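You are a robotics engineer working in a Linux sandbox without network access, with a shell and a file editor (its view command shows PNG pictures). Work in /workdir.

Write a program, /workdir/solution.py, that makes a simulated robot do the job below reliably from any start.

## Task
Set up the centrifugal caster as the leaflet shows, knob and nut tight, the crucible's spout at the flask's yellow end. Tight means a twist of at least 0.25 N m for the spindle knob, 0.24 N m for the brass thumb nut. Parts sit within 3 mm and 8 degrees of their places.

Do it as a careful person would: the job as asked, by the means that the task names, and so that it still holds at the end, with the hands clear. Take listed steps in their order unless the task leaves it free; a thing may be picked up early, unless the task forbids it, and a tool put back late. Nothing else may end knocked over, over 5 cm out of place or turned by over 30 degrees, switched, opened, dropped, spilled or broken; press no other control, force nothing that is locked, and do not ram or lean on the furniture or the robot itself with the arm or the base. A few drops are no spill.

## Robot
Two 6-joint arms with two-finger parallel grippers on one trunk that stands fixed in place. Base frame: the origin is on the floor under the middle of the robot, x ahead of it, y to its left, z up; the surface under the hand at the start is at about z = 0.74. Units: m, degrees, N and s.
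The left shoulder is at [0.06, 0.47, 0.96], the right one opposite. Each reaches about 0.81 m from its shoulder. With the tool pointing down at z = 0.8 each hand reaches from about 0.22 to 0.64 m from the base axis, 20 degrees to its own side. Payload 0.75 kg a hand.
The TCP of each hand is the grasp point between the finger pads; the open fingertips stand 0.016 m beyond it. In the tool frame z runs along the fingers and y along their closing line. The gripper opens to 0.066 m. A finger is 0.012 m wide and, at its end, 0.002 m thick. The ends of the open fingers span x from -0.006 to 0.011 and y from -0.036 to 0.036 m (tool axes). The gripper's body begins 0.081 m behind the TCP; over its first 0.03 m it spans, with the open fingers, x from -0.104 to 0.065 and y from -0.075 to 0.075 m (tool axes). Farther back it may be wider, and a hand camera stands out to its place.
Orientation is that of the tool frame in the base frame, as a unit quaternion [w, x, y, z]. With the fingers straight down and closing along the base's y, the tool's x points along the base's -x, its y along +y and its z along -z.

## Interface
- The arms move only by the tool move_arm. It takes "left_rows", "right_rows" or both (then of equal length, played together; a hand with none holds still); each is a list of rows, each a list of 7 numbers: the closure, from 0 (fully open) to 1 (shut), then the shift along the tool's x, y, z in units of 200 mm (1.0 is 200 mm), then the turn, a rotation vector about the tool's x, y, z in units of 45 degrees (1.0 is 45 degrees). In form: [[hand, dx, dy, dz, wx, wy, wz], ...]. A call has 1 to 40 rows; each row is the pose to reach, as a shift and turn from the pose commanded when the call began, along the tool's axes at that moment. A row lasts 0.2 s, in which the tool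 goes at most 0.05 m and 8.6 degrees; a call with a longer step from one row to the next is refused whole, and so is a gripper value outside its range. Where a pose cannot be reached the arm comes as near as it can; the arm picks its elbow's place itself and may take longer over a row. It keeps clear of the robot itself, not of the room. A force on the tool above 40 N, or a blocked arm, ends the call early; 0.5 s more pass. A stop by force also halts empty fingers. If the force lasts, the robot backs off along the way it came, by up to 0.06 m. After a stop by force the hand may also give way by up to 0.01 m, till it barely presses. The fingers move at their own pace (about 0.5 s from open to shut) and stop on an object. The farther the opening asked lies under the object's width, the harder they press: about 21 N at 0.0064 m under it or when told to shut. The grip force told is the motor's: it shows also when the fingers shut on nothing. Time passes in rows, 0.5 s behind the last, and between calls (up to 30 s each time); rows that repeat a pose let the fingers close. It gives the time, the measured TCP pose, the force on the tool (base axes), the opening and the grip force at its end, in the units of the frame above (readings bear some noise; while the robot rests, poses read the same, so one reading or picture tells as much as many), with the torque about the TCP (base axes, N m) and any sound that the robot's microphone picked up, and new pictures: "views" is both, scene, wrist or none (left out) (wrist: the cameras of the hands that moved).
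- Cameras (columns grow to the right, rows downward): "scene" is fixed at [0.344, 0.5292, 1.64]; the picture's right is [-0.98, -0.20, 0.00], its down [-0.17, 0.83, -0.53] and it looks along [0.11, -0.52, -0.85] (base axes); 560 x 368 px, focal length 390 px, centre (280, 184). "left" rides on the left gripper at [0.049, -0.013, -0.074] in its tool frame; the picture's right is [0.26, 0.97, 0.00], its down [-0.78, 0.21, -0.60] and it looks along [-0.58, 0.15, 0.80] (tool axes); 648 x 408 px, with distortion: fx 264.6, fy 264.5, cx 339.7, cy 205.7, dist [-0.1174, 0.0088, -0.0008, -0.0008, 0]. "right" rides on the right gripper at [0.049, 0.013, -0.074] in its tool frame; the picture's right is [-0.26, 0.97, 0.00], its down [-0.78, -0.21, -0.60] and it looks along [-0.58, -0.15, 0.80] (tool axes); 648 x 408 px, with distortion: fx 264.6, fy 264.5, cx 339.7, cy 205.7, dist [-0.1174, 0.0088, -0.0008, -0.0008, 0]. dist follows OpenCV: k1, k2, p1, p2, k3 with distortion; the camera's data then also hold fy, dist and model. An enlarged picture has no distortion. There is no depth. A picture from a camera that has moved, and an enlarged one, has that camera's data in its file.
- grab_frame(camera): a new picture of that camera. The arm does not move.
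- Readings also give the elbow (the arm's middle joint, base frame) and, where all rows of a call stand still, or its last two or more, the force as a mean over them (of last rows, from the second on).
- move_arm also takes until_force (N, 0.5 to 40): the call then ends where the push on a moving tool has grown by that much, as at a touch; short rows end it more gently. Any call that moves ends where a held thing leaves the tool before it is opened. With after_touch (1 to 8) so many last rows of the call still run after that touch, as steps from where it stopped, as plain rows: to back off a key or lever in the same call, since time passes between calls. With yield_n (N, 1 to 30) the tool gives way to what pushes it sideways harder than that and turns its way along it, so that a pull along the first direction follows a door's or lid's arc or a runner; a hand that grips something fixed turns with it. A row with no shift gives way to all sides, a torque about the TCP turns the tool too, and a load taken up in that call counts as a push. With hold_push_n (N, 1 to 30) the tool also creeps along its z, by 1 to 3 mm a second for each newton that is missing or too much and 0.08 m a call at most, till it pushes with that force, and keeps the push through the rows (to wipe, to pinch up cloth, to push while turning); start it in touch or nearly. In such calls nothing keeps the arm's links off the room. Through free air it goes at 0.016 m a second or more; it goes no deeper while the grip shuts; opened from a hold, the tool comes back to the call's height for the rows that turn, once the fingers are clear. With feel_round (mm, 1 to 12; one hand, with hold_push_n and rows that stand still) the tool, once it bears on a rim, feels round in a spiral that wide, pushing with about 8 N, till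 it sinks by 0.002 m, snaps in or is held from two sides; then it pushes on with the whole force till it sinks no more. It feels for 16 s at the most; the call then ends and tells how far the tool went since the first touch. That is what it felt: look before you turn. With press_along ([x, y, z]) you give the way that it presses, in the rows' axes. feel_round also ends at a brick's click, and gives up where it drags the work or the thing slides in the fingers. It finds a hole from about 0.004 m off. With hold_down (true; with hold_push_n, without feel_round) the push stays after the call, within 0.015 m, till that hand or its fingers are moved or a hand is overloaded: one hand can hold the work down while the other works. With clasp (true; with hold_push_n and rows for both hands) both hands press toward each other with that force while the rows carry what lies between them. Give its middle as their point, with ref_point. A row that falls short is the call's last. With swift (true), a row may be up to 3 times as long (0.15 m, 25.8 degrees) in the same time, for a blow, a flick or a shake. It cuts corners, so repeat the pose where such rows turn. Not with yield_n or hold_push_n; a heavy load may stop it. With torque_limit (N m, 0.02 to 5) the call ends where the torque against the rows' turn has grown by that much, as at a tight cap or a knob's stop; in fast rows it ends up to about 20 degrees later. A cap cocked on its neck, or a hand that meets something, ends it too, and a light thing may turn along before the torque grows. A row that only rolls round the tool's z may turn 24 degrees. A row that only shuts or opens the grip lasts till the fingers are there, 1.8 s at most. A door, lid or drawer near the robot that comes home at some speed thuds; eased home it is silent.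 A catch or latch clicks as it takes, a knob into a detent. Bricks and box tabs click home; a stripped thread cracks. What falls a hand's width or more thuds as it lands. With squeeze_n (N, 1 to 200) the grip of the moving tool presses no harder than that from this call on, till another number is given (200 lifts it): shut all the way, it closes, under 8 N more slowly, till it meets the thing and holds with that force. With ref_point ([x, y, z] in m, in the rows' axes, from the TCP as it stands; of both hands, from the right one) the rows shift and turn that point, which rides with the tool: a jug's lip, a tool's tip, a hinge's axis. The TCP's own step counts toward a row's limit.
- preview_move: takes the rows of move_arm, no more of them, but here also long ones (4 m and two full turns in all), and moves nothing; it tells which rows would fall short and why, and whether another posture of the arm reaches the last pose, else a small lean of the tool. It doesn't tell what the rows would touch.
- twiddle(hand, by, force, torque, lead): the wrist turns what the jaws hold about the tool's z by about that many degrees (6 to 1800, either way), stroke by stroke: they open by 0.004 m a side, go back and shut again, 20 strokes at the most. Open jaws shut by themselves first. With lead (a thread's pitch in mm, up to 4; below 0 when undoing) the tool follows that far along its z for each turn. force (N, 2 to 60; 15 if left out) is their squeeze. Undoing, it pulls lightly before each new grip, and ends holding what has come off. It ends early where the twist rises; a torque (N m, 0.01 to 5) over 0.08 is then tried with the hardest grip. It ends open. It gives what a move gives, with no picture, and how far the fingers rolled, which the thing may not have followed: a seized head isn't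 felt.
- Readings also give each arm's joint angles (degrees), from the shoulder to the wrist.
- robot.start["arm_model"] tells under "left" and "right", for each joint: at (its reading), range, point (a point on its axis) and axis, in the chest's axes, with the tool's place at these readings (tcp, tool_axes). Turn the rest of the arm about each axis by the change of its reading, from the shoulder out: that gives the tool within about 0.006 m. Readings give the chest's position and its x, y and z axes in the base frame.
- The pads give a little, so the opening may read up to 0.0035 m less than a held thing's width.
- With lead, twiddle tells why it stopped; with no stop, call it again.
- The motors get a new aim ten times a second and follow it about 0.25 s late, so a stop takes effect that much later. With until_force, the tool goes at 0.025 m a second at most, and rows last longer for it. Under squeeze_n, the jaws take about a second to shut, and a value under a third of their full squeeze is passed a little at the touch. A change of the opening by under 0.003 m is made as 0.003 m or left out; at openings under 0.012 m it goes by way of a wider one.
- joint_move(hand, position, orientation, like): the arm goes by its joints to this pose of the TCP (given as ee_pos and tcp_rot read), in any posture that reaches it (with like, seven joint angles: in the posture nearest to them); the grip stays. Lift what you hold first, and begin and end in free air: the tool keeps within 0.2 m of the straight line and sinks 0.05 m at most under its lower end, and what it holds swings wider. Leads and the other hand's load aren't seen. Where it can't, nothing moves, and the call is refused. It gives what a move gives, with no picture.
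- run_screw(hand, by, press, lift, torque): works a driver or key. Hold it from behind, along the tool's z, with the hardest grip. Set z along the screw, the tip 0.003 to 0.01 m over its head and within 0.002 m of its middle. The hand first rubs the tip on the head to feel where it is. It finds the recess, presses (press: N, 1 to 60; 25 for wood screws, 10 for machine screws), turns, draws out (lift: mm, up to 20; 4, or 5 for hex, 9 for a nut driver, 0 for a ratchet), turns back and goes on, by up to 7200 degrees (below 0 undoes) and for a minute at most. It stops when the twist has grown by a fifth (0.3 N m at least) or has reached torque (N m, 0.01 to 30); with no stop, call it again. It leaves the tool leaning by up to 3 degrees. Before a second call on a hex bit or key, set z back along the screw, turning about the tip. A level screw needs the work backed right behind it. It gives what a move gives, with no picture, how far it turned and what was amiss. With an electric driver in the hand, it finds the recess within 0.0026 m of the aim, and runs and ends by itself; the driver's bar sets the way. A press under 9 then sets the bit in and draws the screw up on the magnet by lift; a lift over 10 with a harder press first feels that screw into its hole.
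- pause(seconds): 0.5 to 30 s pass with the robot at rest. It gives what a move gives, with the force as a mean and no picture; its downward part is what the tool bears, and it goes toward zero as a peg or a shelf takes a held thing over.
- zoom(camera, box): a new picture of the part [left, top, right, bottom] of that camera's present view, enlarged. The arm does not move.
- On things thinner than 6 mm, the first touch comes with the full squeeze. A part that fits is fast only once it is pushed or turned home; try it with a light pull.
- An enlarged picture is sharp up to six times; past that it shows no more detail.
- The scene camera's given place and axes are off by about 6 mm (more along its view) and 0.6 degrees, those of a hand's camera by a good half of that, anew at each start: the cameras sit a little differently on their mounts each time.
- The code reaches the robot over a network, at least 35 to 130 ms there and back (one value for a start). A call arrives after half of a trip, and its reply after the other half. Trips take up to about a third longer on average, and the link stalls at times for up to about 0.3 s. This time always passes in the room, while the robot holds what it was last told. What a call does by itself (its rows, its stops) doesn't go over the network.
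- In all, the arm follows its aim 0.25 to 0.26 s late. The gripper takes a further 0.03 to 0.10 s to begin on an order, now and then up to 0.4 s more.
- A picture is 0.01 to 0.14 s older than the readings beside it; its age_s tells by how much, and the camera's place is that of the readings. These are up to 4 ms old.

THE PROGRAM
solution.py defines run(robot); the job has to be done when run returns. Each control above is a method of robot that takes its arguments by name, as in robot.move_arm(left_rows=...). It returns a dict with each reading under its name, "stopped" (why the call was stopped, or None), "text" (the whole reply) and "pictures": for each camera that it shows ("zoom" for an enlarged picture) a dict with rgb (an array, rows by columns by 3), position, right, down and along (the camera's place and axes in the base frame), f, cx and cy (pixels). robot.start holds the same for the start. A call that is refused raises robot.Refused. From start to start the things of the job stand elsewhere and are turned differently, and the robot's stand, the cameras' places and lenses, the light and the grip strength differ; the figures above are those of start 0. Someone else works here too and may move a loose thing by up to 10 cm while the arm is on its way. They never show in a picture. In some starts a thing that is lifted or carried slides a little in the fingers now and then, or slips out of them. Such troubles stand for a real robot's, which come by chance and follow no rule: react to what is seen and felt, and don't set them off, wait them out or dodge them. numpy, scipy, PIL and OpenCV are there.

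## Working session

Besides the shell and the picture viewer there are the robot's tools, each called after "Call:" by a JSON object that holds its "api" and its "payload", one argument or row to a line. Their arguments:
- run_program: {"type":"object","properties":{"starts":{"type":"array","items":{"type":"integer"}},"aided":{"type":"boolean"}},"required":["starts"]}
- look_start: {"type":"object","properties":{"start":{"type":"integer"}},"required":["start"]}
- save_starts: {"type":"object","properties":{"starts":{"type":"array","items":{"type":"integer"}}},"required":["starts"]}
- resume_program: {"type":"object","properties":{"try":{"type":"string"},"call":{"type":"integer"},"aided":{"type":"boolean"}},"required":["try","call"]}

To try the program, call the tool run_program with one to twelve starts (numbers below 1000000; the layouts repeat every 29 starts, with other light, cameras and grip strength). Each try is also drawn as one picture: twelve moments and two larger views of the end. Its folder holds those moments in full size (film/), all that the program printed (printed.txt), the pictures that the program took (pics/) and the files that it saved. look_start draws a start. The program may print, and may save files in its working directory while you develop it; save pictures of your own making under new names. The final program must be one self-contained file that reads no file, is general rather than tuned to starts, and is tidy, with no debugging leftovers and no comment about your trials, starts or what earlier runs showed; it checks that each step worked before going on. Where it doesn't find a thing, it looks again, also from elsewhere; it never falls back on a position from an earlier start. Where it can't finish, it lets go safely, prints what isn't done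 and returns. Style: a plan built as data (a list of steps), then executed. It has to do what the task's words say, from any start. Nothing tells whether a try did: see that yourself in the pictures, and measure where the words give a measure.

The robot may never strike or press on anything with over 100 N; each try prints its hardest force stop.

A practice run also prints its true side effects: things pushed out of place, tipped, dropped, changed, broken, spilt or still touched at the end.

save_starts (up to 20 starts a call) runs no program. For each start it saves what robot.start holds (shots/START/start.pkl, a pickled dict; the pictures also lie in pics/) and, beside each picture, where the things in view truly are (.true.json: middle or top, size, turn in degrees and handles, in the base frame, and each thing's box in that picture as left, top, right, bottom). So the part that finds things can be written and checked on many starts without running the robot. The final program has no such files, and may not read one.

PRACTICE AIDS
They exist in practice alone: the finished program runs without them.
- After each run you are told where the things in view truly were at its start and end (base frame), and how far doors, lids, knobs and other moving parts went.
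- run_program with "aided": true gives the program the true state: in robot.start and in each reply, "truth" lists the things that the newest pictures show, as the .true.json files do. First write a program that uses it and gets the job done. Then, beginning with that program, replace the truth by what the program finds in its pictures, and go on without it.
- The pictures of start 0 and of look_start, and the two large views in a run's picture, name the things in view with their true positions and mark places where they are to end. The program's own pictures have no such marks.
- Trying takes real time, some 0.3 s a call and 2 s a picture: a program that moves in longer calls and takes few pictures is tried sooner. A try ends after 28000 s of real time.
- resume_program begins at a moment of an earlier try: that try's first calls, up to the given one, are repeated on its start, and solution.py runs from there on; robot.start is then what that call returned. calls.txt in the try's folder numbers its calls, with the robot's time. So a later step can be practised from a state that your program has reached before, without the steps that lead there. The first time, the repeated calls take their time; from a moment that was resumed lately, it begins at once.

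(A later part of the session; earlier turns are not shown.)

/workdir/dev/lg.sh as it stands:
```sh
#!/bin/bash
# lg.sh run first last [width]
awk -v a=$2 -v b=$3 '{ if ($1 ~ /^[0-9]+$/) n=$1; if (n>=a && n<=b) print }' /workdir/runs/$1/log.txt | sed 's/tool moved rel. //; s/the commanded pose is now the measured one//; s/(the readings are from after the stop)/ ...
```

Call:
{"api": "run_program", "payload": {
  "starts": [77,82,83,84,85,86,87,88,89,90,91,97],
  "aided": true
}}

```text
start 77: the program ran to its end; ended at 1463 s after 922 calls; force stops 0; side effects: none; picture: runs/035_start77/film.png
truly, at the start (base frame, m): caster arm middle [0.408, 0.019, 0.773], turned -81.0 degrees; spindle collar middle [0.484, 0.253, 0.745], turned 133.0 degrees; large counterweight middle [0.384, 0.24, 0.746], turned -146.0 degrees; large counterweight middle [0.512, 0.169, 0.746], turned 156.0 degrees; small counterweight middle [0.647, 0.158, 0.746], turned 137.0 degrees; crucible carriage middle [0.508, -0.121, 0.748], turned -113.0 degrees; crucible middle [0.452, -0.308, 0.758], turned 177.0 degrees; flask cradle middle [0.652, -0.296, 0.752], turned 170.0 degrees; plaster flask middle [0.529, -0.223, 0.771], turned -78.0 degrees; spindle knob middle [0.613, 0.281, 0.75], turned -91.0 degrees; brass thumb nut middle [0.46, 0.32, 0.747], turned -85.0 degrees; flask rest middle [0.529, -0.222, 0.746], turned -78.0 degrees
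truly, at the end (base frame, m): caster arm middle [0.605, -0.011, 0.835], turned -91.0 degrees; spindle collar middle [0.606, 0.005, 0.819], turned 44.0 degrees; large counterweight middle [0.609, 0.125, 0.832], turned 133.0 degrees; large counterweight middle [0.609, 0.125, 0.82], turned 119.0 degrees; small counterweight middle [0.608, 0.125, 0.844], turned 133.0 degrees; crucible carriage middle [0.603, -0.063, 0.822], turned -91.0 degrees; crucible middle [0.604, -0.071, 0.84], turned -89.0 degrees; flask cradle middle [0.601, -0.137, 0.826], turned -93.0 degrees; plaster flask middle [0.601, -0.137, 0.848], turned 177.0 degrees; spindle knob middle [0.605, 0.005, 0.834], turned -85.0 degrees; brass thumb nut middle [0.608, 0.125, 0.857], turned 132.0 degrees; pink wax ring middle [0.45, -0.465, 0.765], turned 0.0 degrees; green wax ring middle [0.45, -0.515, 0.764], turned 0.0 degrees; pink wax ring middle [0.45, -0.565, 0.765], turned 0.0 degrees; pink wax ring middle [0.5, -0.465, 0.765], turned 0.0 degrees; blue wax ring middle [0.5, -0.515, 0.764], turned 0.0 degrees
steps 16/16 calls 922 pics 256 t=1463 real 3064 cpu 74

start 82: the program ran to its end; ended at 1148 s after 670 calls; force stops 0; side effects: none; picture: runs/035_start82/film.png
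truly, at the start (base frame, m): caster arm middle [0.303, -0.15, 0.773], turned -90.0 degrees; spindle collar middle [0.288, 0.065, 0.745], turned 57.0 degrees; large counterweight middle [0.361, 0.12, 0.746], turned 50.0 degrees; large counterweight middle [0.379, 0.034, 0.746], turned -79.0 degrees; small counterweight middle [0.575, -0.149, 0.746], turned -26.0 degrees; crucible carriage middle [0.31, -0.394, 0.748], turned 85.0 degrees; crucible middle [0.392, -0.459, 0.758], turned -130.0 degrees; flask cradle middle [0.401, -0.241, 0.752], turned 0.0 degrees; plaster flask middle [0.459, -0.354, 0.771], turned -73.0 degrees; spindle knob middle [0.448, 0.192, 0.75], turned 111.0 degrees; brass thumb nut middle [0.26, 0.162, 0.747], turned -154.0 degrees; flask rest middle [0.458, -0.354, 0.746], turned -73.0 degrees; pink wax ring middle [0.35, -0.565, 0.765], turned 0.0 degrees; pink wax ring middle [0.3, -0.565, 0.765], turned 0.0 degrees; pink wax ring middle [0.4, -0.565, 0.765], turned 0.0 degrees; green wax ring middle [0.45, -0.565, 0.764], turned 0.0 degrees
truly, at the end (base frame, m): caster arm middle [0.455, -0.111, 0.835], turned -90.0 degrees; large counterweight middle [0.454, 0.025, 0.832], turned 91.0 degrees; large counterweight middle [0.455, 0.025, 0.82], turned -78.0 degrees; small counterweight middle [0.455, 0.026, 0.844], turned -69.0 degrees; crucible carriage middle [0.456, -0.163, 0.822], turned 90.0 degrees; crucible middle [0.456, -0.17, 0.84], turned -90.0 degrees; flask cradle middle [0.456, -0.237, 0.826], turned 92.0 degrees; plaster flask middle [0.456, -0.237, 0.848], turned -178.0 degrees; spindle knob middle [0.455, -0.095, 0.834], turned 143.0 degrees; pink wax ring middle [0.3, -0.565, 0.765], turned 0.0 degrees; pink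 wax ring middle [0.35, -0.565, 0.765], turned 0.0 degrees; pink wax ring middle [0.4, -0.565, 0.765], turned 0.0 degrees; green wax ring middle [0.3, -0.615, 0.764], turned 0.0 degrees; blue wax ring middle [0.35, -0.615, 0.764], turned 0.0 degrees; green wax ring middle [0.45, -0.565, 0.764], turned 0.0 degrees; flask rest middle [0.458, -0.354, 0.746], turned -73.0 degrees
steps 16/16 calls 670 pics 207 t=1148 real 2499 cpu 73

start 83: the program ran to its end; ended at 1216 s after 711 calls; force stops 0; side effects: none; picture: runs/035_start83/film.png
truly, at the start (base frame, m): caster arm middle [0.308, -0.007, 0.773], turned -97.0 degrees; spindle collar middle [0.315, 0.221, 0.745], turned -9.0 degrees; large counterweight middle [0.456, 0.305, 0.746], turned 46.0 degrees; large counterweight middle [0.507, 0.215, 0.746], turned 163.0 degrees; small counterweight middle [0.398, -0.053, 0.746], turned -38.0 degrees; crucible carriage middle [0.461, -0.174, 0.748], turned -24.0 degrees; crucible middle [0.3, -0.289, 0.758], turned -84.0 degrees; flask cradle middle [0.544, -0.078, 0.752], turned 61.0 degrees; plaster flask middle [0.645, -0.224, 0.771], turned -60.0 degrees; spindle knob middle [0.533, 0.33, 0.75], turned 82.0 degrees; brass thumb nut middle [0.325, 0.308, 0.747], turned -124.0 degrees; pink wax ring middle [0.35, -0.415, 0.765], turned 0.0 degrees; pink wax ring middle [0.4, -0.415, 0.765], turned 0.0 degrees; pink wax ring middle [0.45, -0.415, 0.765], turned 0.0 degrees; flask rest middle [0.645, -0.223, 0.746], turned -60.0 degrees; green wax ring middle [0.35, -0.465, 0.764], turned 0.0 degrees
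truly, at the end (base frame, m): caster arm middle [0.505, 0.039, 0.835], turned -90.0 degrees; spindle collar middle [0.504, 0.055, 0.819], turned -92.0 degrees; large counterweight middle [0.505, 0.175, 0.832], turned 32.0 degrees; large counterweight middle [0.504, 0.175, 0.82], turned 167.0 degrees; small counterweight middle [0.506, 0.175, 0.844], turned -13.0 degrees; crucible carriage middle [0.506, -0.013, 0.822], turned 90.0 degrees; crucible middle [0.505, -0.02, 0.84], turned -89.0 degrees; flask cradle middle [0.505, -0.087, 0.826], turned -90.0 degrees; plaster flask middle [0.505, -0.084, 0.848], turned -180.0 degrees; spindle knob middle [0.505, 0.055, 0.834], turned 1.0 degrees; brass thumb nut middle [0.505, 0.175, 0.857], turned 119.0 degrees; pink wax ring middle [0.35, -0.415, 0.765], turned 0.0 degrees; green wax ring middle [0.35, -0.465, 0.764], turned 0.0 degrees; pink wax ring middle [0.4, -0.415, 0.765], turned 0.0 degrees; blue wax ring middle [0.4, -0.465, 0.764], turned 0.0 degrees; pink wax ring middle [0.35, -0.515, 0.765], turned 0.0 degrees
[612] fit crucible: the crucible is not where it was
steps 16/16 calls 711 pics 226 t=1216 real 2579 cpu 89

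start 84: the program ran to its end; ended at 1200 s after 681 calls; force stops 0; side effects: none; picture: runs/035_start84/film.png
truly, at the start (base frame, m): caster arm middle [0.359, -0.002, 0.773], turned -89.0 degrees; spindle collar middle [0.492, 0.188, 0.745], turned -2.0 degrees; large counterweight middle [0.337, 0.36, 0.746], turned 14.0 degrees; large counterweight middle [0.659, 0.299, 0.746], turned 94.0 degrees; small counterweight middle [0.541, 0.249, 0.746], turned -12.0 degrees; crucible carriage middle [0.462, -0.085, 0.748], turned 117.0 degrees; crucible middle [0.494, -0.286, 0.758], turned -41.0 degrees; flask cradle middle [0.436, 0.12, 0.752], turned -146.0 degrees; plaster flask middle [0.654, -0.164, 0.771], turned -74.0 degrees; spindle knob middle [0.41, 0.246, 0.75], turned 1.0 degrees; brass thumb nut middle [0.347, 0.238, 0.747], turned -52.0 degrees; pink wax ring middle [0.4, -0.415, 0.765], turned 0.0 degrees; pink wax ring middle [0.45, -0.415, 0.765], turned 0.0 degrees; pink wax ring middle [0.5, -0.415, 0.765], turned 0.0 degrees; flask rest middle [0.654, -0.164, 0.746], turned -74.0 degrees; green wax ring middle [0.4, -0.465, 0.764], turned 0.0 degrees
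truly, at the end (base frame, m): caster arm middle [0.556, 0.039, 0.835], turned -90.0 degrees; spindle collar middle [0.555, 0.055, 0.819], turned -78.0 degrees; large counterweight middle [0.555, 0.174, 0.832], turned 99.0 degrees; large counterweight middle [0.555, 0.174, 0.82], turned 83.0 degrees; small counterweight middle [0.555, 0.174, 0.844], turned 1.0 degrees; crucible carriage middle [0.556, -0.014, 0.822], turned 91.0 degrees; crucible middle [0.556, -0.021, 0.84], turned -89.0 degrees; flask cradle middle [0.556, -0.088, 0.826], turned 90.0 degrees; plaster flask middle [0.556, -0.088, 0.848], turned 180.0 degrees; spindle knob middle [0.555, 0.055, 0.834], turned 57.0 degrees; brass thumb nut middle [0.554, 0.175, 0.857], turned -47.0 degrees; pink wax ring middle [0.4, -0.415, 0.765], turned 0.0 degrees; green wax ring middle [0.4, -0.465, 0.764], turned 0.0 degrees; pink wax ring middle [0.4, -0.515, 0.765], turned 0.0 degrees; pink wax ring middle [0.45, -0.415, 0.765], turned 0.0 degrees; blue wax ring middle [0.45, -0.465, 0.764], turned 0.0 degrees
steps 16/16 calls 681 pics 217 t=1200 real 2585 cpu 78

start 85: the program ran to its end; ended at 1280 s after 768 calls; force stops 0; side effects: none; picture: runs/035_start85/film.png
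truly, at the start (base frame, m): caster arm middle [0.386, -0.021, 0.773], turned -84.0 degrees; spindle collar middle [0.618, 0.322, 0.745], turned 26.0 degrees; large counterweight middle [0.422, 0.199, 0.746], turned 160.0 degrees; large counterweight middle [0.59, 0.201, 0.746], turned 142.0 degrees; small counterweight middle [0.375, 0.393, 0.746], turned 65.0 degrees; crucible carriage middle [0.595, -0.089, 0.748], turned -159.0 degrees; crucible middle [0.391, -0.294, 0.758], turned -153.0 degrees; flask cradle middle [0.484, -0.169, 0.752], turned 83.0 degrees; plaster flask middle [0.669, -0.248, 0.771], turned -52.0 degrees; spindle knob middle [0.523, 0.299, 0.75], turned -55.0 degrees; brass thumb nut middle [0.4, 0.298, 0.747], turned 117.0 degrees; pink wax ring middle [0.4, -0.415, 0.765], turned 0.0 degrees; pink wax ring middle [0.5, -0.415, 0.765], turned 0.0 degrees; flask rest middle [0.668, -0.248, 0.746], turned -52.0 degrees; green wax ring middle [0.4, -0.465, 0.764], turned 0.0 degrees
truly, at the end (base frame, m): caster arm middle [0.555, 0.039, 0.835], turned -90.0 degrees; spindle collar middle [0.556, 0.055, 0.819], turned -32.0 degrees; large counterweight middle [0.554, 0.175, 0.82], turned 149.0 degrees; large counterweight middle [0.555, 0.175, 0.832], turned 136.0 degrees; small counterweight middle [0.555, 0.175, 0.844], turned -55.0 degrees; crucible carriage middle [0.556, -0.013, 0.822], turned -90.0 degrees; crucible middle [0.555, -0.02, 0.84], turned -88.0 degrees; flask cradle middle [0.556, -0.088, 0.826], turned 89.0 degrees; plaster flask middle [0.556, -0.088, 0.848], turned 179.0 degrees; spindle knob middle [0.555, 0.055, 0.834], turned -47.0 degrees; brass thumb nut middle [0.554, 0.175, 0.857], turned -14.0 degrees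; pink wax ring middle [0.4, -0.415, 0.765], turned 0.0 degrees; green wax ring middle [0.4, -0.465, 0.764], turned 0.0 degrees; pink wax ring middle [0.4, -0.515, 0.765], turned 0.0 degrees; pink wax ring middle [0.45, -0.415, 0.765], turned 0.0 degrees; blue wax ring middle [0.45, -0.465, 0.764], turned 0.0 degrees
[97] fit arm: the arm is not where it was
[649] fit carriage: the right arm stopped: stopped in row 3 (right hand): the held thing left the tool; the co
steps 16/16 calls 768 pics 234 t=1280 real 2759 cpu 87

start 86: the program ran to its end; ended at 1308 s after 765 calls; force stops 0; side effects: none; picture: runs/035_start86/film.png
truly, at the start (base frame, m): caster arm middle [0.35, 0.144, 0.773], turned -114.0 degrees; spindle collar middle [0.463, 0.365, 0.745], turned 126.0 degrees; large counterweight middle [0.636, 0.412, 0.746], turned -65.0 degrees; large counterweight middle [0.559, 0.299, 0.746], turned 62.0 degrees; small counterweight middle [0.626, 0.199, 0.746], turned -123.0 degrees; crucible carriage middle [0.562, -0.006, 0.748], turned -77.0 degrees; crucible middle [0.316, -0.095, 0.758], turned -1.0 degrees; flask cradle middle [0.602, -0.132, 0.752], turned 166.0 degrees; plaster flask middle [0.45, -0.147, 0.771], turned -75.0 degrees; spindle knob middle [0.343, 0.349, 0.75], turned -173.0 degrees; brass thumb nut middle [0.28, 0.4, 0.747], turned 31.0 degrees; flask rest middle [0.45, -0.147, 0.746], turned -75.0 degrees; pink wax ring middle [0.35, -0.315, 0.765], turned 0.0 degrees; pink wax ring middle [0.4, -0.315, 0.765], turned 0.0 degrees; pink wax ring middle [0.45, -0.315, 0.765], turned 0.0 degrees; green wax ring middle [0.5, -0.315, 0.764], turned 0.0 degrees
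truly, at the end (base frame, m): caster arm middle [0.505, 0.139, 0.835], turned -90.0 degrees; spindle collar middle [0.505, 0.155, 0.819], turned 125.0 degrees; large counterweight middle [0.505, 0.275, 0.832], turned -97.0 degrees; large counterweight middle [0.505, 0.275, 0.82], turned 2.0 degrees; small counterweight middle [0.506, 0.275, 0.844], turned -119.0 degrees; crucible carriage middle [0.506, 0.086, 0.822], turned -90.0 degrees; crucible middle [0.506, 0.079, 0.84], turned -90.0 degrees; flask cradle middle [0.506, 0.012, 0.826], turned 91.0 degrees; plaster flask middle [0.506, 0.013, 0.848], turned -179.0 degrees; spindle knob middle [0.505, 0.155, 0.834], turned 98.0 degrees; brass thumb nut middle [0.505, 0.275, 0.857], turned 3.0 degrees; pink wax ring middle [0.35, -0.415, 0.765], turned 0.0 degrees; green wax ring middle [0.35, -0.365, 0.764], turned 0.0 degrees; green wax ring middle [0.4, -0.415, 0.764], turned 0.0 degrees; pink wax ring middle [0.35, -0.315, 0.765], turned 0.0 degrees; blue wax ring middle [0.4, -0.365, 0.764], turned 0.0 degrees
[676] fit crucible: the fingers do not get to the crucible
steps 16/16 calls 765 pics 248 t=1308 real 2764 cpu 86

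start 87: the program ran to its end; ended at 1225 s after 738 calls; force stops 0; side effects: none; picture: runs/035_start87/film.png
truly, at the start (base frame, m): caster arm middle [0.359, 0.116, 0.773], turned -87.0 degrees; spindle collar middle [0.604, 0.298, 0.745], turned -92.0 degrees; large counterweight middle [0.46, 0.178, 0.746], turned 74.0 degrees; large counterweight middle [0.675, 0.251, 0.746], turned 68.0 degrees; small counterweight middle [0.518, 0.269, 0.746], turned 152.0 degrees; crucible carriage middle [0.37, -0.235, 0.748], turned 160.0 degrees; crucible middle [0.459, -0.217, 0.758], turned 124.0 degrees; flask cradle middle [0.518, -0.312, 0.752], turned 103.0 degrees; plaster flask middle [0.684, -0.201, 0.771], turned -126.0 degrees; spindle knob middle [0.515, 0.348, 0.75], turned 70.0 degrees; brass thumb nut middle [0.446, 0.288, 0.747], turned -137.0 degrees; pink wax ring middle [0.4, -0.415, 0.765], turned 0.0 degrees; green wax ring middle [0.4, -0.465, 0.764], turned 0.0 degrees; flask rest middle [0.685, -0.2, 0.746], turned -126.0 degrees; green wax ring middle [0.55, -0.415, 0.764], turned 0.0 degrees
truly, at the end (base frame, m): caster arm middle [0.555, 0.039, 0.835], turned -89.0 degrees; spindle collar middle [0.555, 0.055, 0.819], turned -76.0 degrees; large counterweight middle [0.554, 0.174, 0.82], turned 81.0 degrees; large counterweight middle [0.554, 0.174, 0.832], turned 38.0 degrees; small counterweight middle [0.554, 0.174, 0.844], turned 150.0 degrees; crucible carriage middle [0.557, -0.013, 0.822], turned -89.0 degrees; crucible middle [0.557, -0.021, 0.84], turned -89.0 degrees; flask cradle middle [0.557, -0.087, 0.826], turned -89.0 degrees; plaster flask middle [0.557, -0.086, 0.848], turned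 -179.0 degrees; spindle knob middle [0.555, 0.055, 0.834], turned 92.0 degrees; brass thumb nut middle [0.554, 0.175, 0.857], turned -136.0 degrees; pink wax ring middle [0.4, -0.415, 0.765], turned 0.0 degrees; green wax ring middle [0.4, -0.465, 0.764], turned 0.0 degrees; pink wax ring middle [0.4, -0.515, 0.765], turned 0.0 degrees; pink wax ring middle [0.45, -0.415, 0.765], turned 0.0 degrees; blue wax ring middle [0.45, -0.465, 0.764], turned 0.0 degrees
[306] fit large weight: the large weight is not where it was
[615] fit flask: the right hand was held up
[637] fit flask: the right hand was held up
[658] fit flask: the right hand was held up
steps 16/16 calls 738 pics 231 t=1225 real 2560 cpu 92

start 88: the program ran to its end; ended at 818 s after 473 calls; force stops 0; side effects: none; picture: runs/035_start88/film.png
truly, at the start (base frame, m): caster arm middle [0.347, -0.23, 0.773], turned -88.0 degrees; spindle collar middle [0.478, 0.042, 0.745], turned -64.0 degrees; large counterweight middle [0.596, 0.197, 0.746], turned -74.0 degrees; large counterweight middle [0.563, 0.047, 0.746], turned 76.0 degrees; small counterweight middle [0.373, 0.05, 0.746], turned -116.0 degrees; crucible carriage middle [0.463, -0.256, 0.748], turned 98.0 degrees; crucible middle [0.493, -0.365, 0.758], turned -105.0 degrees; flask cradle middle [0.645, -0.111, 0.752], turned -30.0 degrees; plaster flask middle [0.612, -0.334, 0.771], turned -83.0 degrees; spindle knob middle [0.356, 0.171, 0.75], turned 116.0 degrees; brass thumb nut middle [0.276, 0.089, 0.747], turned -81.0 degrees; pink wax ring middle [0.35, -0.565, 0.765], turned 0.0 degrees; pink wax ring middle [0.4, -0.565, 0.765], turned 0.0 degrees; flask rest middle [0.612, -0.334, 0.746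], turned -83.0 degrees; pink wax ring middle [0.45, -0.565, 0.765], turned 0.0 degrees; green wax ring middle [0.5, -0.565, 0.764], turned 0.0 degrees
truly, at the end (base frame, m): caster arm middle [0.505, -0.111, 0.835], turned -90.0 degrees; spindle collar middle [0.506, -0.095, 0.819], turned -40.0 degrees; large counterweight middle [0.505, 0.024, 0.832], turned -75.0 degrees; large counterweight middle [0.504, 0.024, 0.82], turned 62.0 degrees; small counterweight middle [0.505, 0.024, 0.844], turned -151.0 degrees; crucible carriage middle [0.558, -0.415, 0.748], turned -26.0 degrees; crucible middle [0.493, -0.365, 0.758], turned -105.0 degrees; flask cradle middle [0.417, -0.375, 0.752], turned -176.0 degrees; plaster flask middle [0.612, -0.334, 0.771], turned -83.0 degrees; spindle knob middle [0.505, -0.095, 0.834], turned 76.0 degrees; brass thumb nut middle [0.276, 0.089, 0.747], turned -81.0 degrees; pink wax ring middle [0.35, -0.565, 0.765], turned 0.0 degrees; pink wax ring middle [0.4, -0.565, 0.765], turned 0.0 degrees; green wax ring middle [0.35, -0.615, 0.764], turned 0.0 degrees; pink wax ring middle [0.45, -0.565, 0.765], turned 0.0 degrees; blue wax ring middle [0.4, -0.615, 0.764], turned 0.0 degrees
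[58] make room for arm: the carriage is not where it was
[64] make room for arm: the large weight is not where it was
[71] make room for arm: the collar is not where it was
[97] make room for arm: something lies where the cradle was to be laid
[128] make room for arm: the large weight is not where it was
[135] make room for arm: the large weight is not where it was
[160] fit arm: the arm is not where it was
[409] fit large weight: the large weight is not where it was
[473] fit nut: the nut is not where it was
RuntimeError: too many troubles

start 89: the program ran to its end; ended at 1296 s after 752 calls; force stops 1, the hardest at 40 N; side effects: none; picture: runs/035_start89/film.png
truly, at the start (base frame, m): caster arm middle [0.284, -0.031, 0.773], turned -94.0 degrees; spindle collar middle [0.316, 0.186, 0.745], turned 69.0 degrees; large counterweight middle [0.529, 0.252, 0.746], turned 173.0 degrees; large counterweight middle [0.636, 0.137, 0.746], turned 3.0 degrees; small counterweight middle [0.522, 0.161, 0.746], turned 54.0 degrees; crucible carriage middle [0.435, -0.234, 0.748], turned 167.0 degrees; crucible middle [0.465, -0.322, 0.758], turned 72.0 degrees; flask cradle middle [0.393, -0.112, 0.752], turned 89.0 degrees; plaster flask middle [0.605, -0.212, 0.771], turned -115.0 degrees; spindle knob middle [0.338, 0.29, 0.75], turned -39.0 degrees; brass thumb nut middle [0.394, 0.182, 0.747], turned 41.0 degrees; pink wax ring middle [0.35, -0.465, 0.765], turned 0.0 degrees; pink wax ring middle [0.4, -0.465, 0.765], turned 0.0 degrees; flask rest middle [0.606, -0.212, 0.746], turned -115.0 degrees; green wax ring middle [0.35, -0.515, 0.764], turned 0.0 degrees; green wax ring middle [0.5, -0.465, 0.764], turned 0.0 degrees
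truly, at the end (base frame, m): caster arm middle [0.505, -0.011, 0.835], turned -89.0 degrees; spindle collar middle [0.506, 0.004, 0.819], turned -28.0 degrees; large counterweight middle [0.503, 0.125, 0.82], turned 159.0 degrees; large counterweight middle [0.504, 0.124, 0.832], turned -27.0 degrees; small counterweight middle [0.504, 0.125, 0.844], turned 56.0 degrees; crucible carriage middle [0.506, -0.063, 0.822], turned -89.0 degrees; crucible middle [0.507, -0.07, 0.84], turned -89.0 degrees; flask cradle middle [0.508, -0.136, 0.826], turned 92.0 degrees; plaster flask middle [0.508, -0.138, 0.848], turned -178.0 degrees; spindle knob middle [0.505, 0.005, 0.834], turned 137.0 degrees; brass thumb nut middle [0.503, 0.125, 0.857], turned 27.0 degrees; pink wax ring middle [0.35, -0.465, 0.765], turned 0.0 degrees; green wax ring middle [0.35, -0.515, 0.764], turned 0.0 degrees; pink wax ring middle [0.4, -0.465, 0.765], turned 0.0 degrees; blue wax ring middle [0.4, -0.515, 0.764], turned 0.0 degrees; pink wax ring middle [0.35, -0.565, 0.765], turned 0.0 degrees
[200] tighten knob: the fingers do not get to the knob
[388] fit large weight: the left arm stopped: stopped in row 6 (left hand): the force on the tool passed its limit
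steps 16/16 calls 752 pics 233 t=1296 real 2767 cpu 81

start 90: the program ran to its end; ended at 1652 s after 781 calls; force stops 0; side effects: none; picture: runs/035_start90/film.png
truly, at the start (base frame, m): caster arm middle [0.34, -0.01, 0.773], turned -89.0 degrees; spindle collar middle [0.346, 0.231, 0.745], turned 115.0 degrees; large counterweight middle [0.654, 0.14, 0.746], turned -96.0 degrees; large counterweight middle [0.474, 0.161, 0.746], turned 143.0 degrees; small counterweight middle [0.576, 0.281, 0.746], turned 9.0 degrees; crucible carriage middle [0.573, -0.195, 0.748], turned 32.0 degrees; crucible middle [0.365, -0.325, 0.758], turned 0.0 degrees; flask cradle middle [0.512, -0.379, 0.752], turned 63.0 degrees; plaster flask middle [0.471, -0.182, 0.771], turned -100.0 degrees; spindle knob middle [0.395, 0.298, 0.75], turned -69.0 degrees; brass thumb nut middle [0.322, 0.324, 0.747], turned 12.0 degrees; flask rest middle [0.471, -0.181, 0.746], turned -100.0 degrees
truly, at the end (base frame, m): caster arm middle [0.488, -0.122, 0.76], turned 155.0 degrees; spindle collar middle [0.346, 0.231, 0.745], turned 115.0 degrees; large counterweight middle [0.428, 0.011, 0.746], turned -157.0 degrees; large counterweight middle [0.474, 0.161, 0.746], turned 143.0 degrees; small counterweight middle [0.576, 0.281, 0.746], turned 9.0 degrees; crucible carriage middle [0.58, -0.286, 0.748], turned 1.0 degrees; crucible middle [0.365, -0.325, 0.758], turned 0.0 degrees; flask cradle middle [0.512, -0.379, 0.752], turned 63.0 degrees; plaster flask middle [0.469, -0.182, 0.771], turned -102.0 degrees; spindle knob middle [0.395, 0.298, 0.75], turned -69.0 degrees; brass thumb nut middle [0.322, 0.324, 0.747], turned 12.0 degrees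; pink wax ring middle [0.4, -0.465, 0.765], turned 0.0 degrees; green wax ring middle [0.4, -0.515, 0.764], turned 0.0 degrees; pink wax ring middle [0.45, -0.465, 0.765], turned 0.0 degrees; blue wax ring middle [0.45, -0.515, 0.764], turned 0.0 degrees; pink wax ring middle [0.4, -0.565, 0.765], turned 0.0 degrees
[121] fit arm: the right arm stopped: stopped in row 8 (right hand): the held thing left the tool; the co
[212] fit arm: no arm is to be seen
[307] fit arm: no arm is to be seen
[402] fit arm: no arm is to be seen
[497] fit arm: no arm is to be seen
[591] fit arm: no arm is to be seen
[685] fit arm: no arm is to be seen
[779] fit arm: no arm is to be seen
steps 3/16 calls 781 pics 399 t=1652 real 2758 cpu 362

start 91: the program ran to its end; ended at 1151 s after 658 calls; force stops 0; side effects: none; picture: runs/035_start91/film.png
truly, at the start (base frame, m): caster arm middle [0.244, -0.024, 0.773], turned -98.0 degrees; spindle collar middle [0.446, 0.256, 0.745], turned -66.0 degrees; large counterweight middle [0.471, 0.171, 0.746], turned -82.0 degrees; large counterweight middle [0.347, 0.107, 0.746], turned 145.0 degrees; small counterweight middle [0.37, 0.271, 0.746], turned -114.0 degrees; crucible carriage middle [0.414, -0.223, 0.748], turned 111.0 degrees; crucible middle [0.307, -0.272, 0.758], turned -110.0 degrees; flask cradle middle [0.292, -0.368, 0.752], turned -126.0 degrees; plaster flask middle [0.523, -0.23, 0.771], turned -119.0 degrees; spindle knob middle [0.487, 0.329, 0.75], turned 119.0 degrees; brass thumb nut middle [0.232, 0.291, 0.747], turned -29.0 degrees; flask rest middle [0.524, -0.229, 0.746], turned -119.0 degrees; leaflet middle [0.671, 0.051, 0.873], turned -94.0 degrees; pink wax ring middle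 [0.35, -0.465, 0.765], turned 0.0 degrees; pink wax ring middle [0.3, -0.465, 0.765], turned 0.0 degrees; pink wax ring middle [0.4, -0.465, 0.765], turned 0.0 degrees
truly, at the end (base frame, m): caster arm middle [0.455, -0.011, 0.835], turned -90.0 degrees; spindle collar middle [0.455, 0.004, 0.819], turned -33.0 degrees; large counterweight middle [0.456, 0.125, 0.832], turned -92.0 degrees; large counterweight middle [0.455, 0.125, 0.82], turned 151.0 degrees; small counterweight middle [0.455, 0.125, 0.844], turned -126.0 degrees; crucible carriage middle [0.456, -0.063, 0.822], turned 90.0 degrees; crucible middle [0.456, -0.071, 0.84], turned -90.0 degrees; flask cradle middle [0.456, -0.136, 0.826], turned -90.0 degrees; plaster flask middle [0.456, -0.136, 0.848], turned 180.0 degrees; spindle knob middle [0.455, 0.005, 0.834], turned 105.0 degrees; brass thumb nut middle [0.455, 0.125, 0.857], turned 46.0 degrees; pink wax ring middle [0.3, -0.465, 0.765], turned 0.0 degrees; pink wax ring middle [0.35, -0.465, 0.765], turned 0.0 degrees; green wax ring middle [0.3, -0.515, 0.764], turned 0.0 degrees; blue wax ring middle [0.35, -0.515, 0.764], turned 0.0 degrees; pink wax ring middle [0.4, -0.465, 0.765], turned 0.0 degrees
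steps 16/16 calls 658 pics 204 t=1151 real 2596 cpu 74

start 97: the program ran to its end; ended at 1703 s after 769 calls; force stops 0; side effects: none; picture: runs/035_start97/film.png
truly, at the start (base frame, m): caster arm middle [0.506, -0.059, 0.773], turned 172.0 degrees; spindle collar middle [0.41, 0.105, 0.745], turned 72.0 degrees; large counterweight middle [0.387, 0.207, 0.746], turned -103.0 degrees; large counterweight middle [0.627, 0.355, 0.746], turned 32.0 degrees; small counterweight middle [0.642, 0.212, 0.746], turned -53.0 degrees; crucible carriage middle [0.669, -0.221, 0.748], turned 143.0 degrees; crucible middle [0.447, -0.27, 0.758], turned 85.0 degrees; flask cradle middle [0.392, -0.181, 0.752], turned 30.0 degrees; plaster flask middle [0.565, -0.224, 0.771], turned -70.0 degrees; spindle knob middle [0.553, 0.2, 0.75], turned -77.0 degrees; brass thumb nut middle [0.392, 0.328, 0.747], turned 77.0 degrees
truly, at the end (base frame, m): caster arm middle [0.625, 0.048, 0.843], turned -23.0 degrees; spindle collar middle [0.41, 0.105, 0.745], turned 72.0 degrees; large counterweight middle [0.387, 0.207, 0.746], turned -103.0 degrees; large counterweight middle [0.627, 0.355, 0.746], turned 32.0 degrees; small counterweight middle [0.625, 0.259, 0.746], turned -66.0 degrees; crucible carriage middle [0.669, -0.221, 0.748], turned 143.0 degrees; crucible middle [0.447, -0.27, 0.758], turned 85.0 degrees; flask cradle middle [0.392, -0.181, 0.752], turned 30.0 degrees; plaster flask middle [0.565, -0.224, 0.771], turned -70.0 degrees; spindle knob middle [0.553, 0.2, 0.75], turned -77.0 degrees; brass thumb nut middle [0.392, 0.328, 0.747], turned 77.0 degrees; pink wax ring middle [0.45, -0.415, 0.765], turned 0.0 degrees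; green wax ring middle [0.45, -0.465, 0.764], turned 0.0 degrees; pink wax ring middle [0.45, -0.515, 0.765], turned 0.0 degrees; pink wax ring middle [0.5, -0.415, 0.765], turned 0.0 degrees; blue wax ring middle [0.5, -0.465, 0.764], turned 0.0 degrees
[156] fit arm: the arm does not show on its seat
[245] fit arm: no arm is to be seen
[332] fit arm: no arm is to be seen
[419] fit arm: no arm is to be seen
[506] fit arm: no arm is to be seen
[593] fit arm: no arm is to be seen
[680] fit arm: no arm is to be seen
[767] fit arm: no arm is to be seen
steps 3/16 calls 769 pics 393 t=1703 real 2702 cpu 352
```

```bash
cd /workdir && ls && ls src dev && wc -l src/* && cat dev/full.py dev/mk.sh dev/sum.sh dev/l.sh
```

```text
bak
dev
pics
runs
shots
solution.py
src
start0
dev:
a.png
b.png
bases.pkl
bases2.pkl
cal.py
cmp.py
conf1.pkl
conf2.pkl
core0.py
dims.json
dims.py
drop.py
e1.py
e10.py
e11.py
e12.py
e13.py
e2.py
e3.pkl
e3.py
e30.py
e31.py
e4.py
e5.py
e6.py
e7.py
e8.py
e9.py
ed.py
full.py
jt.py
l.sh
leaf.pkl
lg.sh
lib.py
m0.png
m1.png
m2.png
mk.sh
mont.py
mounts12.pkl
moved.py
o1.txt
o2.txt
rec.py
replay.py
rp.py
rubs.py
show.py
shows.py
sim.py
sum.sh
t1.py
t10.py
t11.py
t12.py
t13.py
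t14.py
t15.py
t16.py
t16_0.pkl
t16_1.pkl
t17.py
t2.py
t20.py
t21.py
t22.py
t23.py
t24.py
t25.py
t26.py
t3.py
t30.py
t31.py
t32.py
t33.py
t34.py
t35.py
t36.py
t4.py
t40.py
t41.py
t42.py
t43.py
t44.py
t5.py
t50.py
t51.py
t52.py
t53.py
t54.py
t55.py
t56.py
t57.py
t58.py
t59.py
t6.py
t60.py
t61.py
t62.py
t63.py
t64.py
t65.py
t66.py
t7.py
t8.py
t9.py
tr.py

src:
a_geom.py
b_shape.py
c_parts.py
d_fit.py
e_hand.py
f_find.py
g_place.py
h_grasp.py
i_skills.py
j_plan.py
    94 src/a_geom.py
   127 src/b_shape.py
   122 src/c_parts.py
   175 src/d_fit.py
   359 src/e_hand.py
   150 src/f_find.py
   304 src/g_place.py
   229 src/h_grasp.py
   340 src/i_skills.py
   220 src/j_plan.py
  2120 total
@_wrap(Fitter,'inspect')
def _(old,P,h,part,seat,*a):
    old(P,h,part,seat,*a); m=between(seat.T,part.T); print(f'  INSPECT {part.name} miss {f1(m[:3],1e3)}{f1(m[3:],1/DEG)} sup {part.support:.2f} true {R.tr(part.name)}')
@_wrap(Fitter,'swing')
def _(old,P,h,part,g,a,b):
    t=old(P,h,part,g,a,b); print(f'  {R.n} swing {(b-a)/DEG:.0f} M {t} gap {h.gap*1e3:.1f}'); return t
@_wrap(Fitter,'grab')
def _(old,P,part,m):
    G=m.grasp.G; s=f"TAKE {part.name} {m.hand.side[0]} cost {m.cost:.1f} w{m.grasp.width*1e3:.0f} lean {np.arcsin(-G[2,0])/DEG:.0f} cant {np.arcsin(G[2,1])/DEG:.0f} slant {m.grasp.slant} at {f1(part.T[:3,3],1e3)} to {f1(m.goal[:3,3],1e3)}"
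    print(s); return old(P,part,m)
@_wrap(Job,'recover')
def _(old,P):
    keep(P,'RECOVER'); return old(P)
for _n in ('locate','find','make_room_for','fit','tighten'):
    @_wrap(Job,_n)
    def _(old,P,task):
        try: return old(P,task)
        except (Trouble,R.Refused) as e:
            print(f'[{R.n}] {task.action} {task.part}: {str(e)[:90]}',file=R.out); R.troubles+=1
            if R.troubles>MAXTROUBLE: raise RuntimeError('too many troubles')
            raise
MAXTROUBLE=8; RESUME=None; LAST=99
def main(R):
    R.troubles=0; t0=time.time()
    if RESUME: P=restore(*RESUME[:2])
    else: P=Job(R); P.k=0
    if RESUME and len(RESUME)>2: P.recover()
    while P.k<min(LAST,len(PLAN)):
        task=PLAN[P.k]
        if not P.carry_out(task): break
        P.k+=1; keep(P,f'DONE {task.action} {task.part}')
    P.withdraw(); print(f'steps {P.k}/{len(PLAN)} calls {R.n} pics {R.npic} t={R.time:.0f} real {time.time()-t0:.0f} cpu {time.process_time():.0f}',file=R.out)
#!/bin/bash
cd /workdir
if [ -z "$1" ]; then cat src/*.py > solution.py; else cat src/*.py dev/rec.py "$@" > solution.py; fi
python3 -c "exec(open('solution.py').read())"
#!/bin/bash
grep -E "^(==|TAKE|[a-z])|INSPECT|STOPPED|SOUND" /workdir/runs/$1/log.txt | sed 's/ true \[\[.*//; s/the commanded pose is now the measured one//; s/(the readings are from after the stop)//' | cut -c1-${2:-150}
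#!/bin/bash
/workdir/dev/lg.sh $1 $2 $3 400 | sed 's/M\[[^]]*\] //; s/pic[0-9]* //; s/-0\.0\b/0/g; s/\b0\.0\b/0/g; s/ok=True //; s/follow/f/; s/change //; s/sup //' | cut -c1-${4:-170}
```

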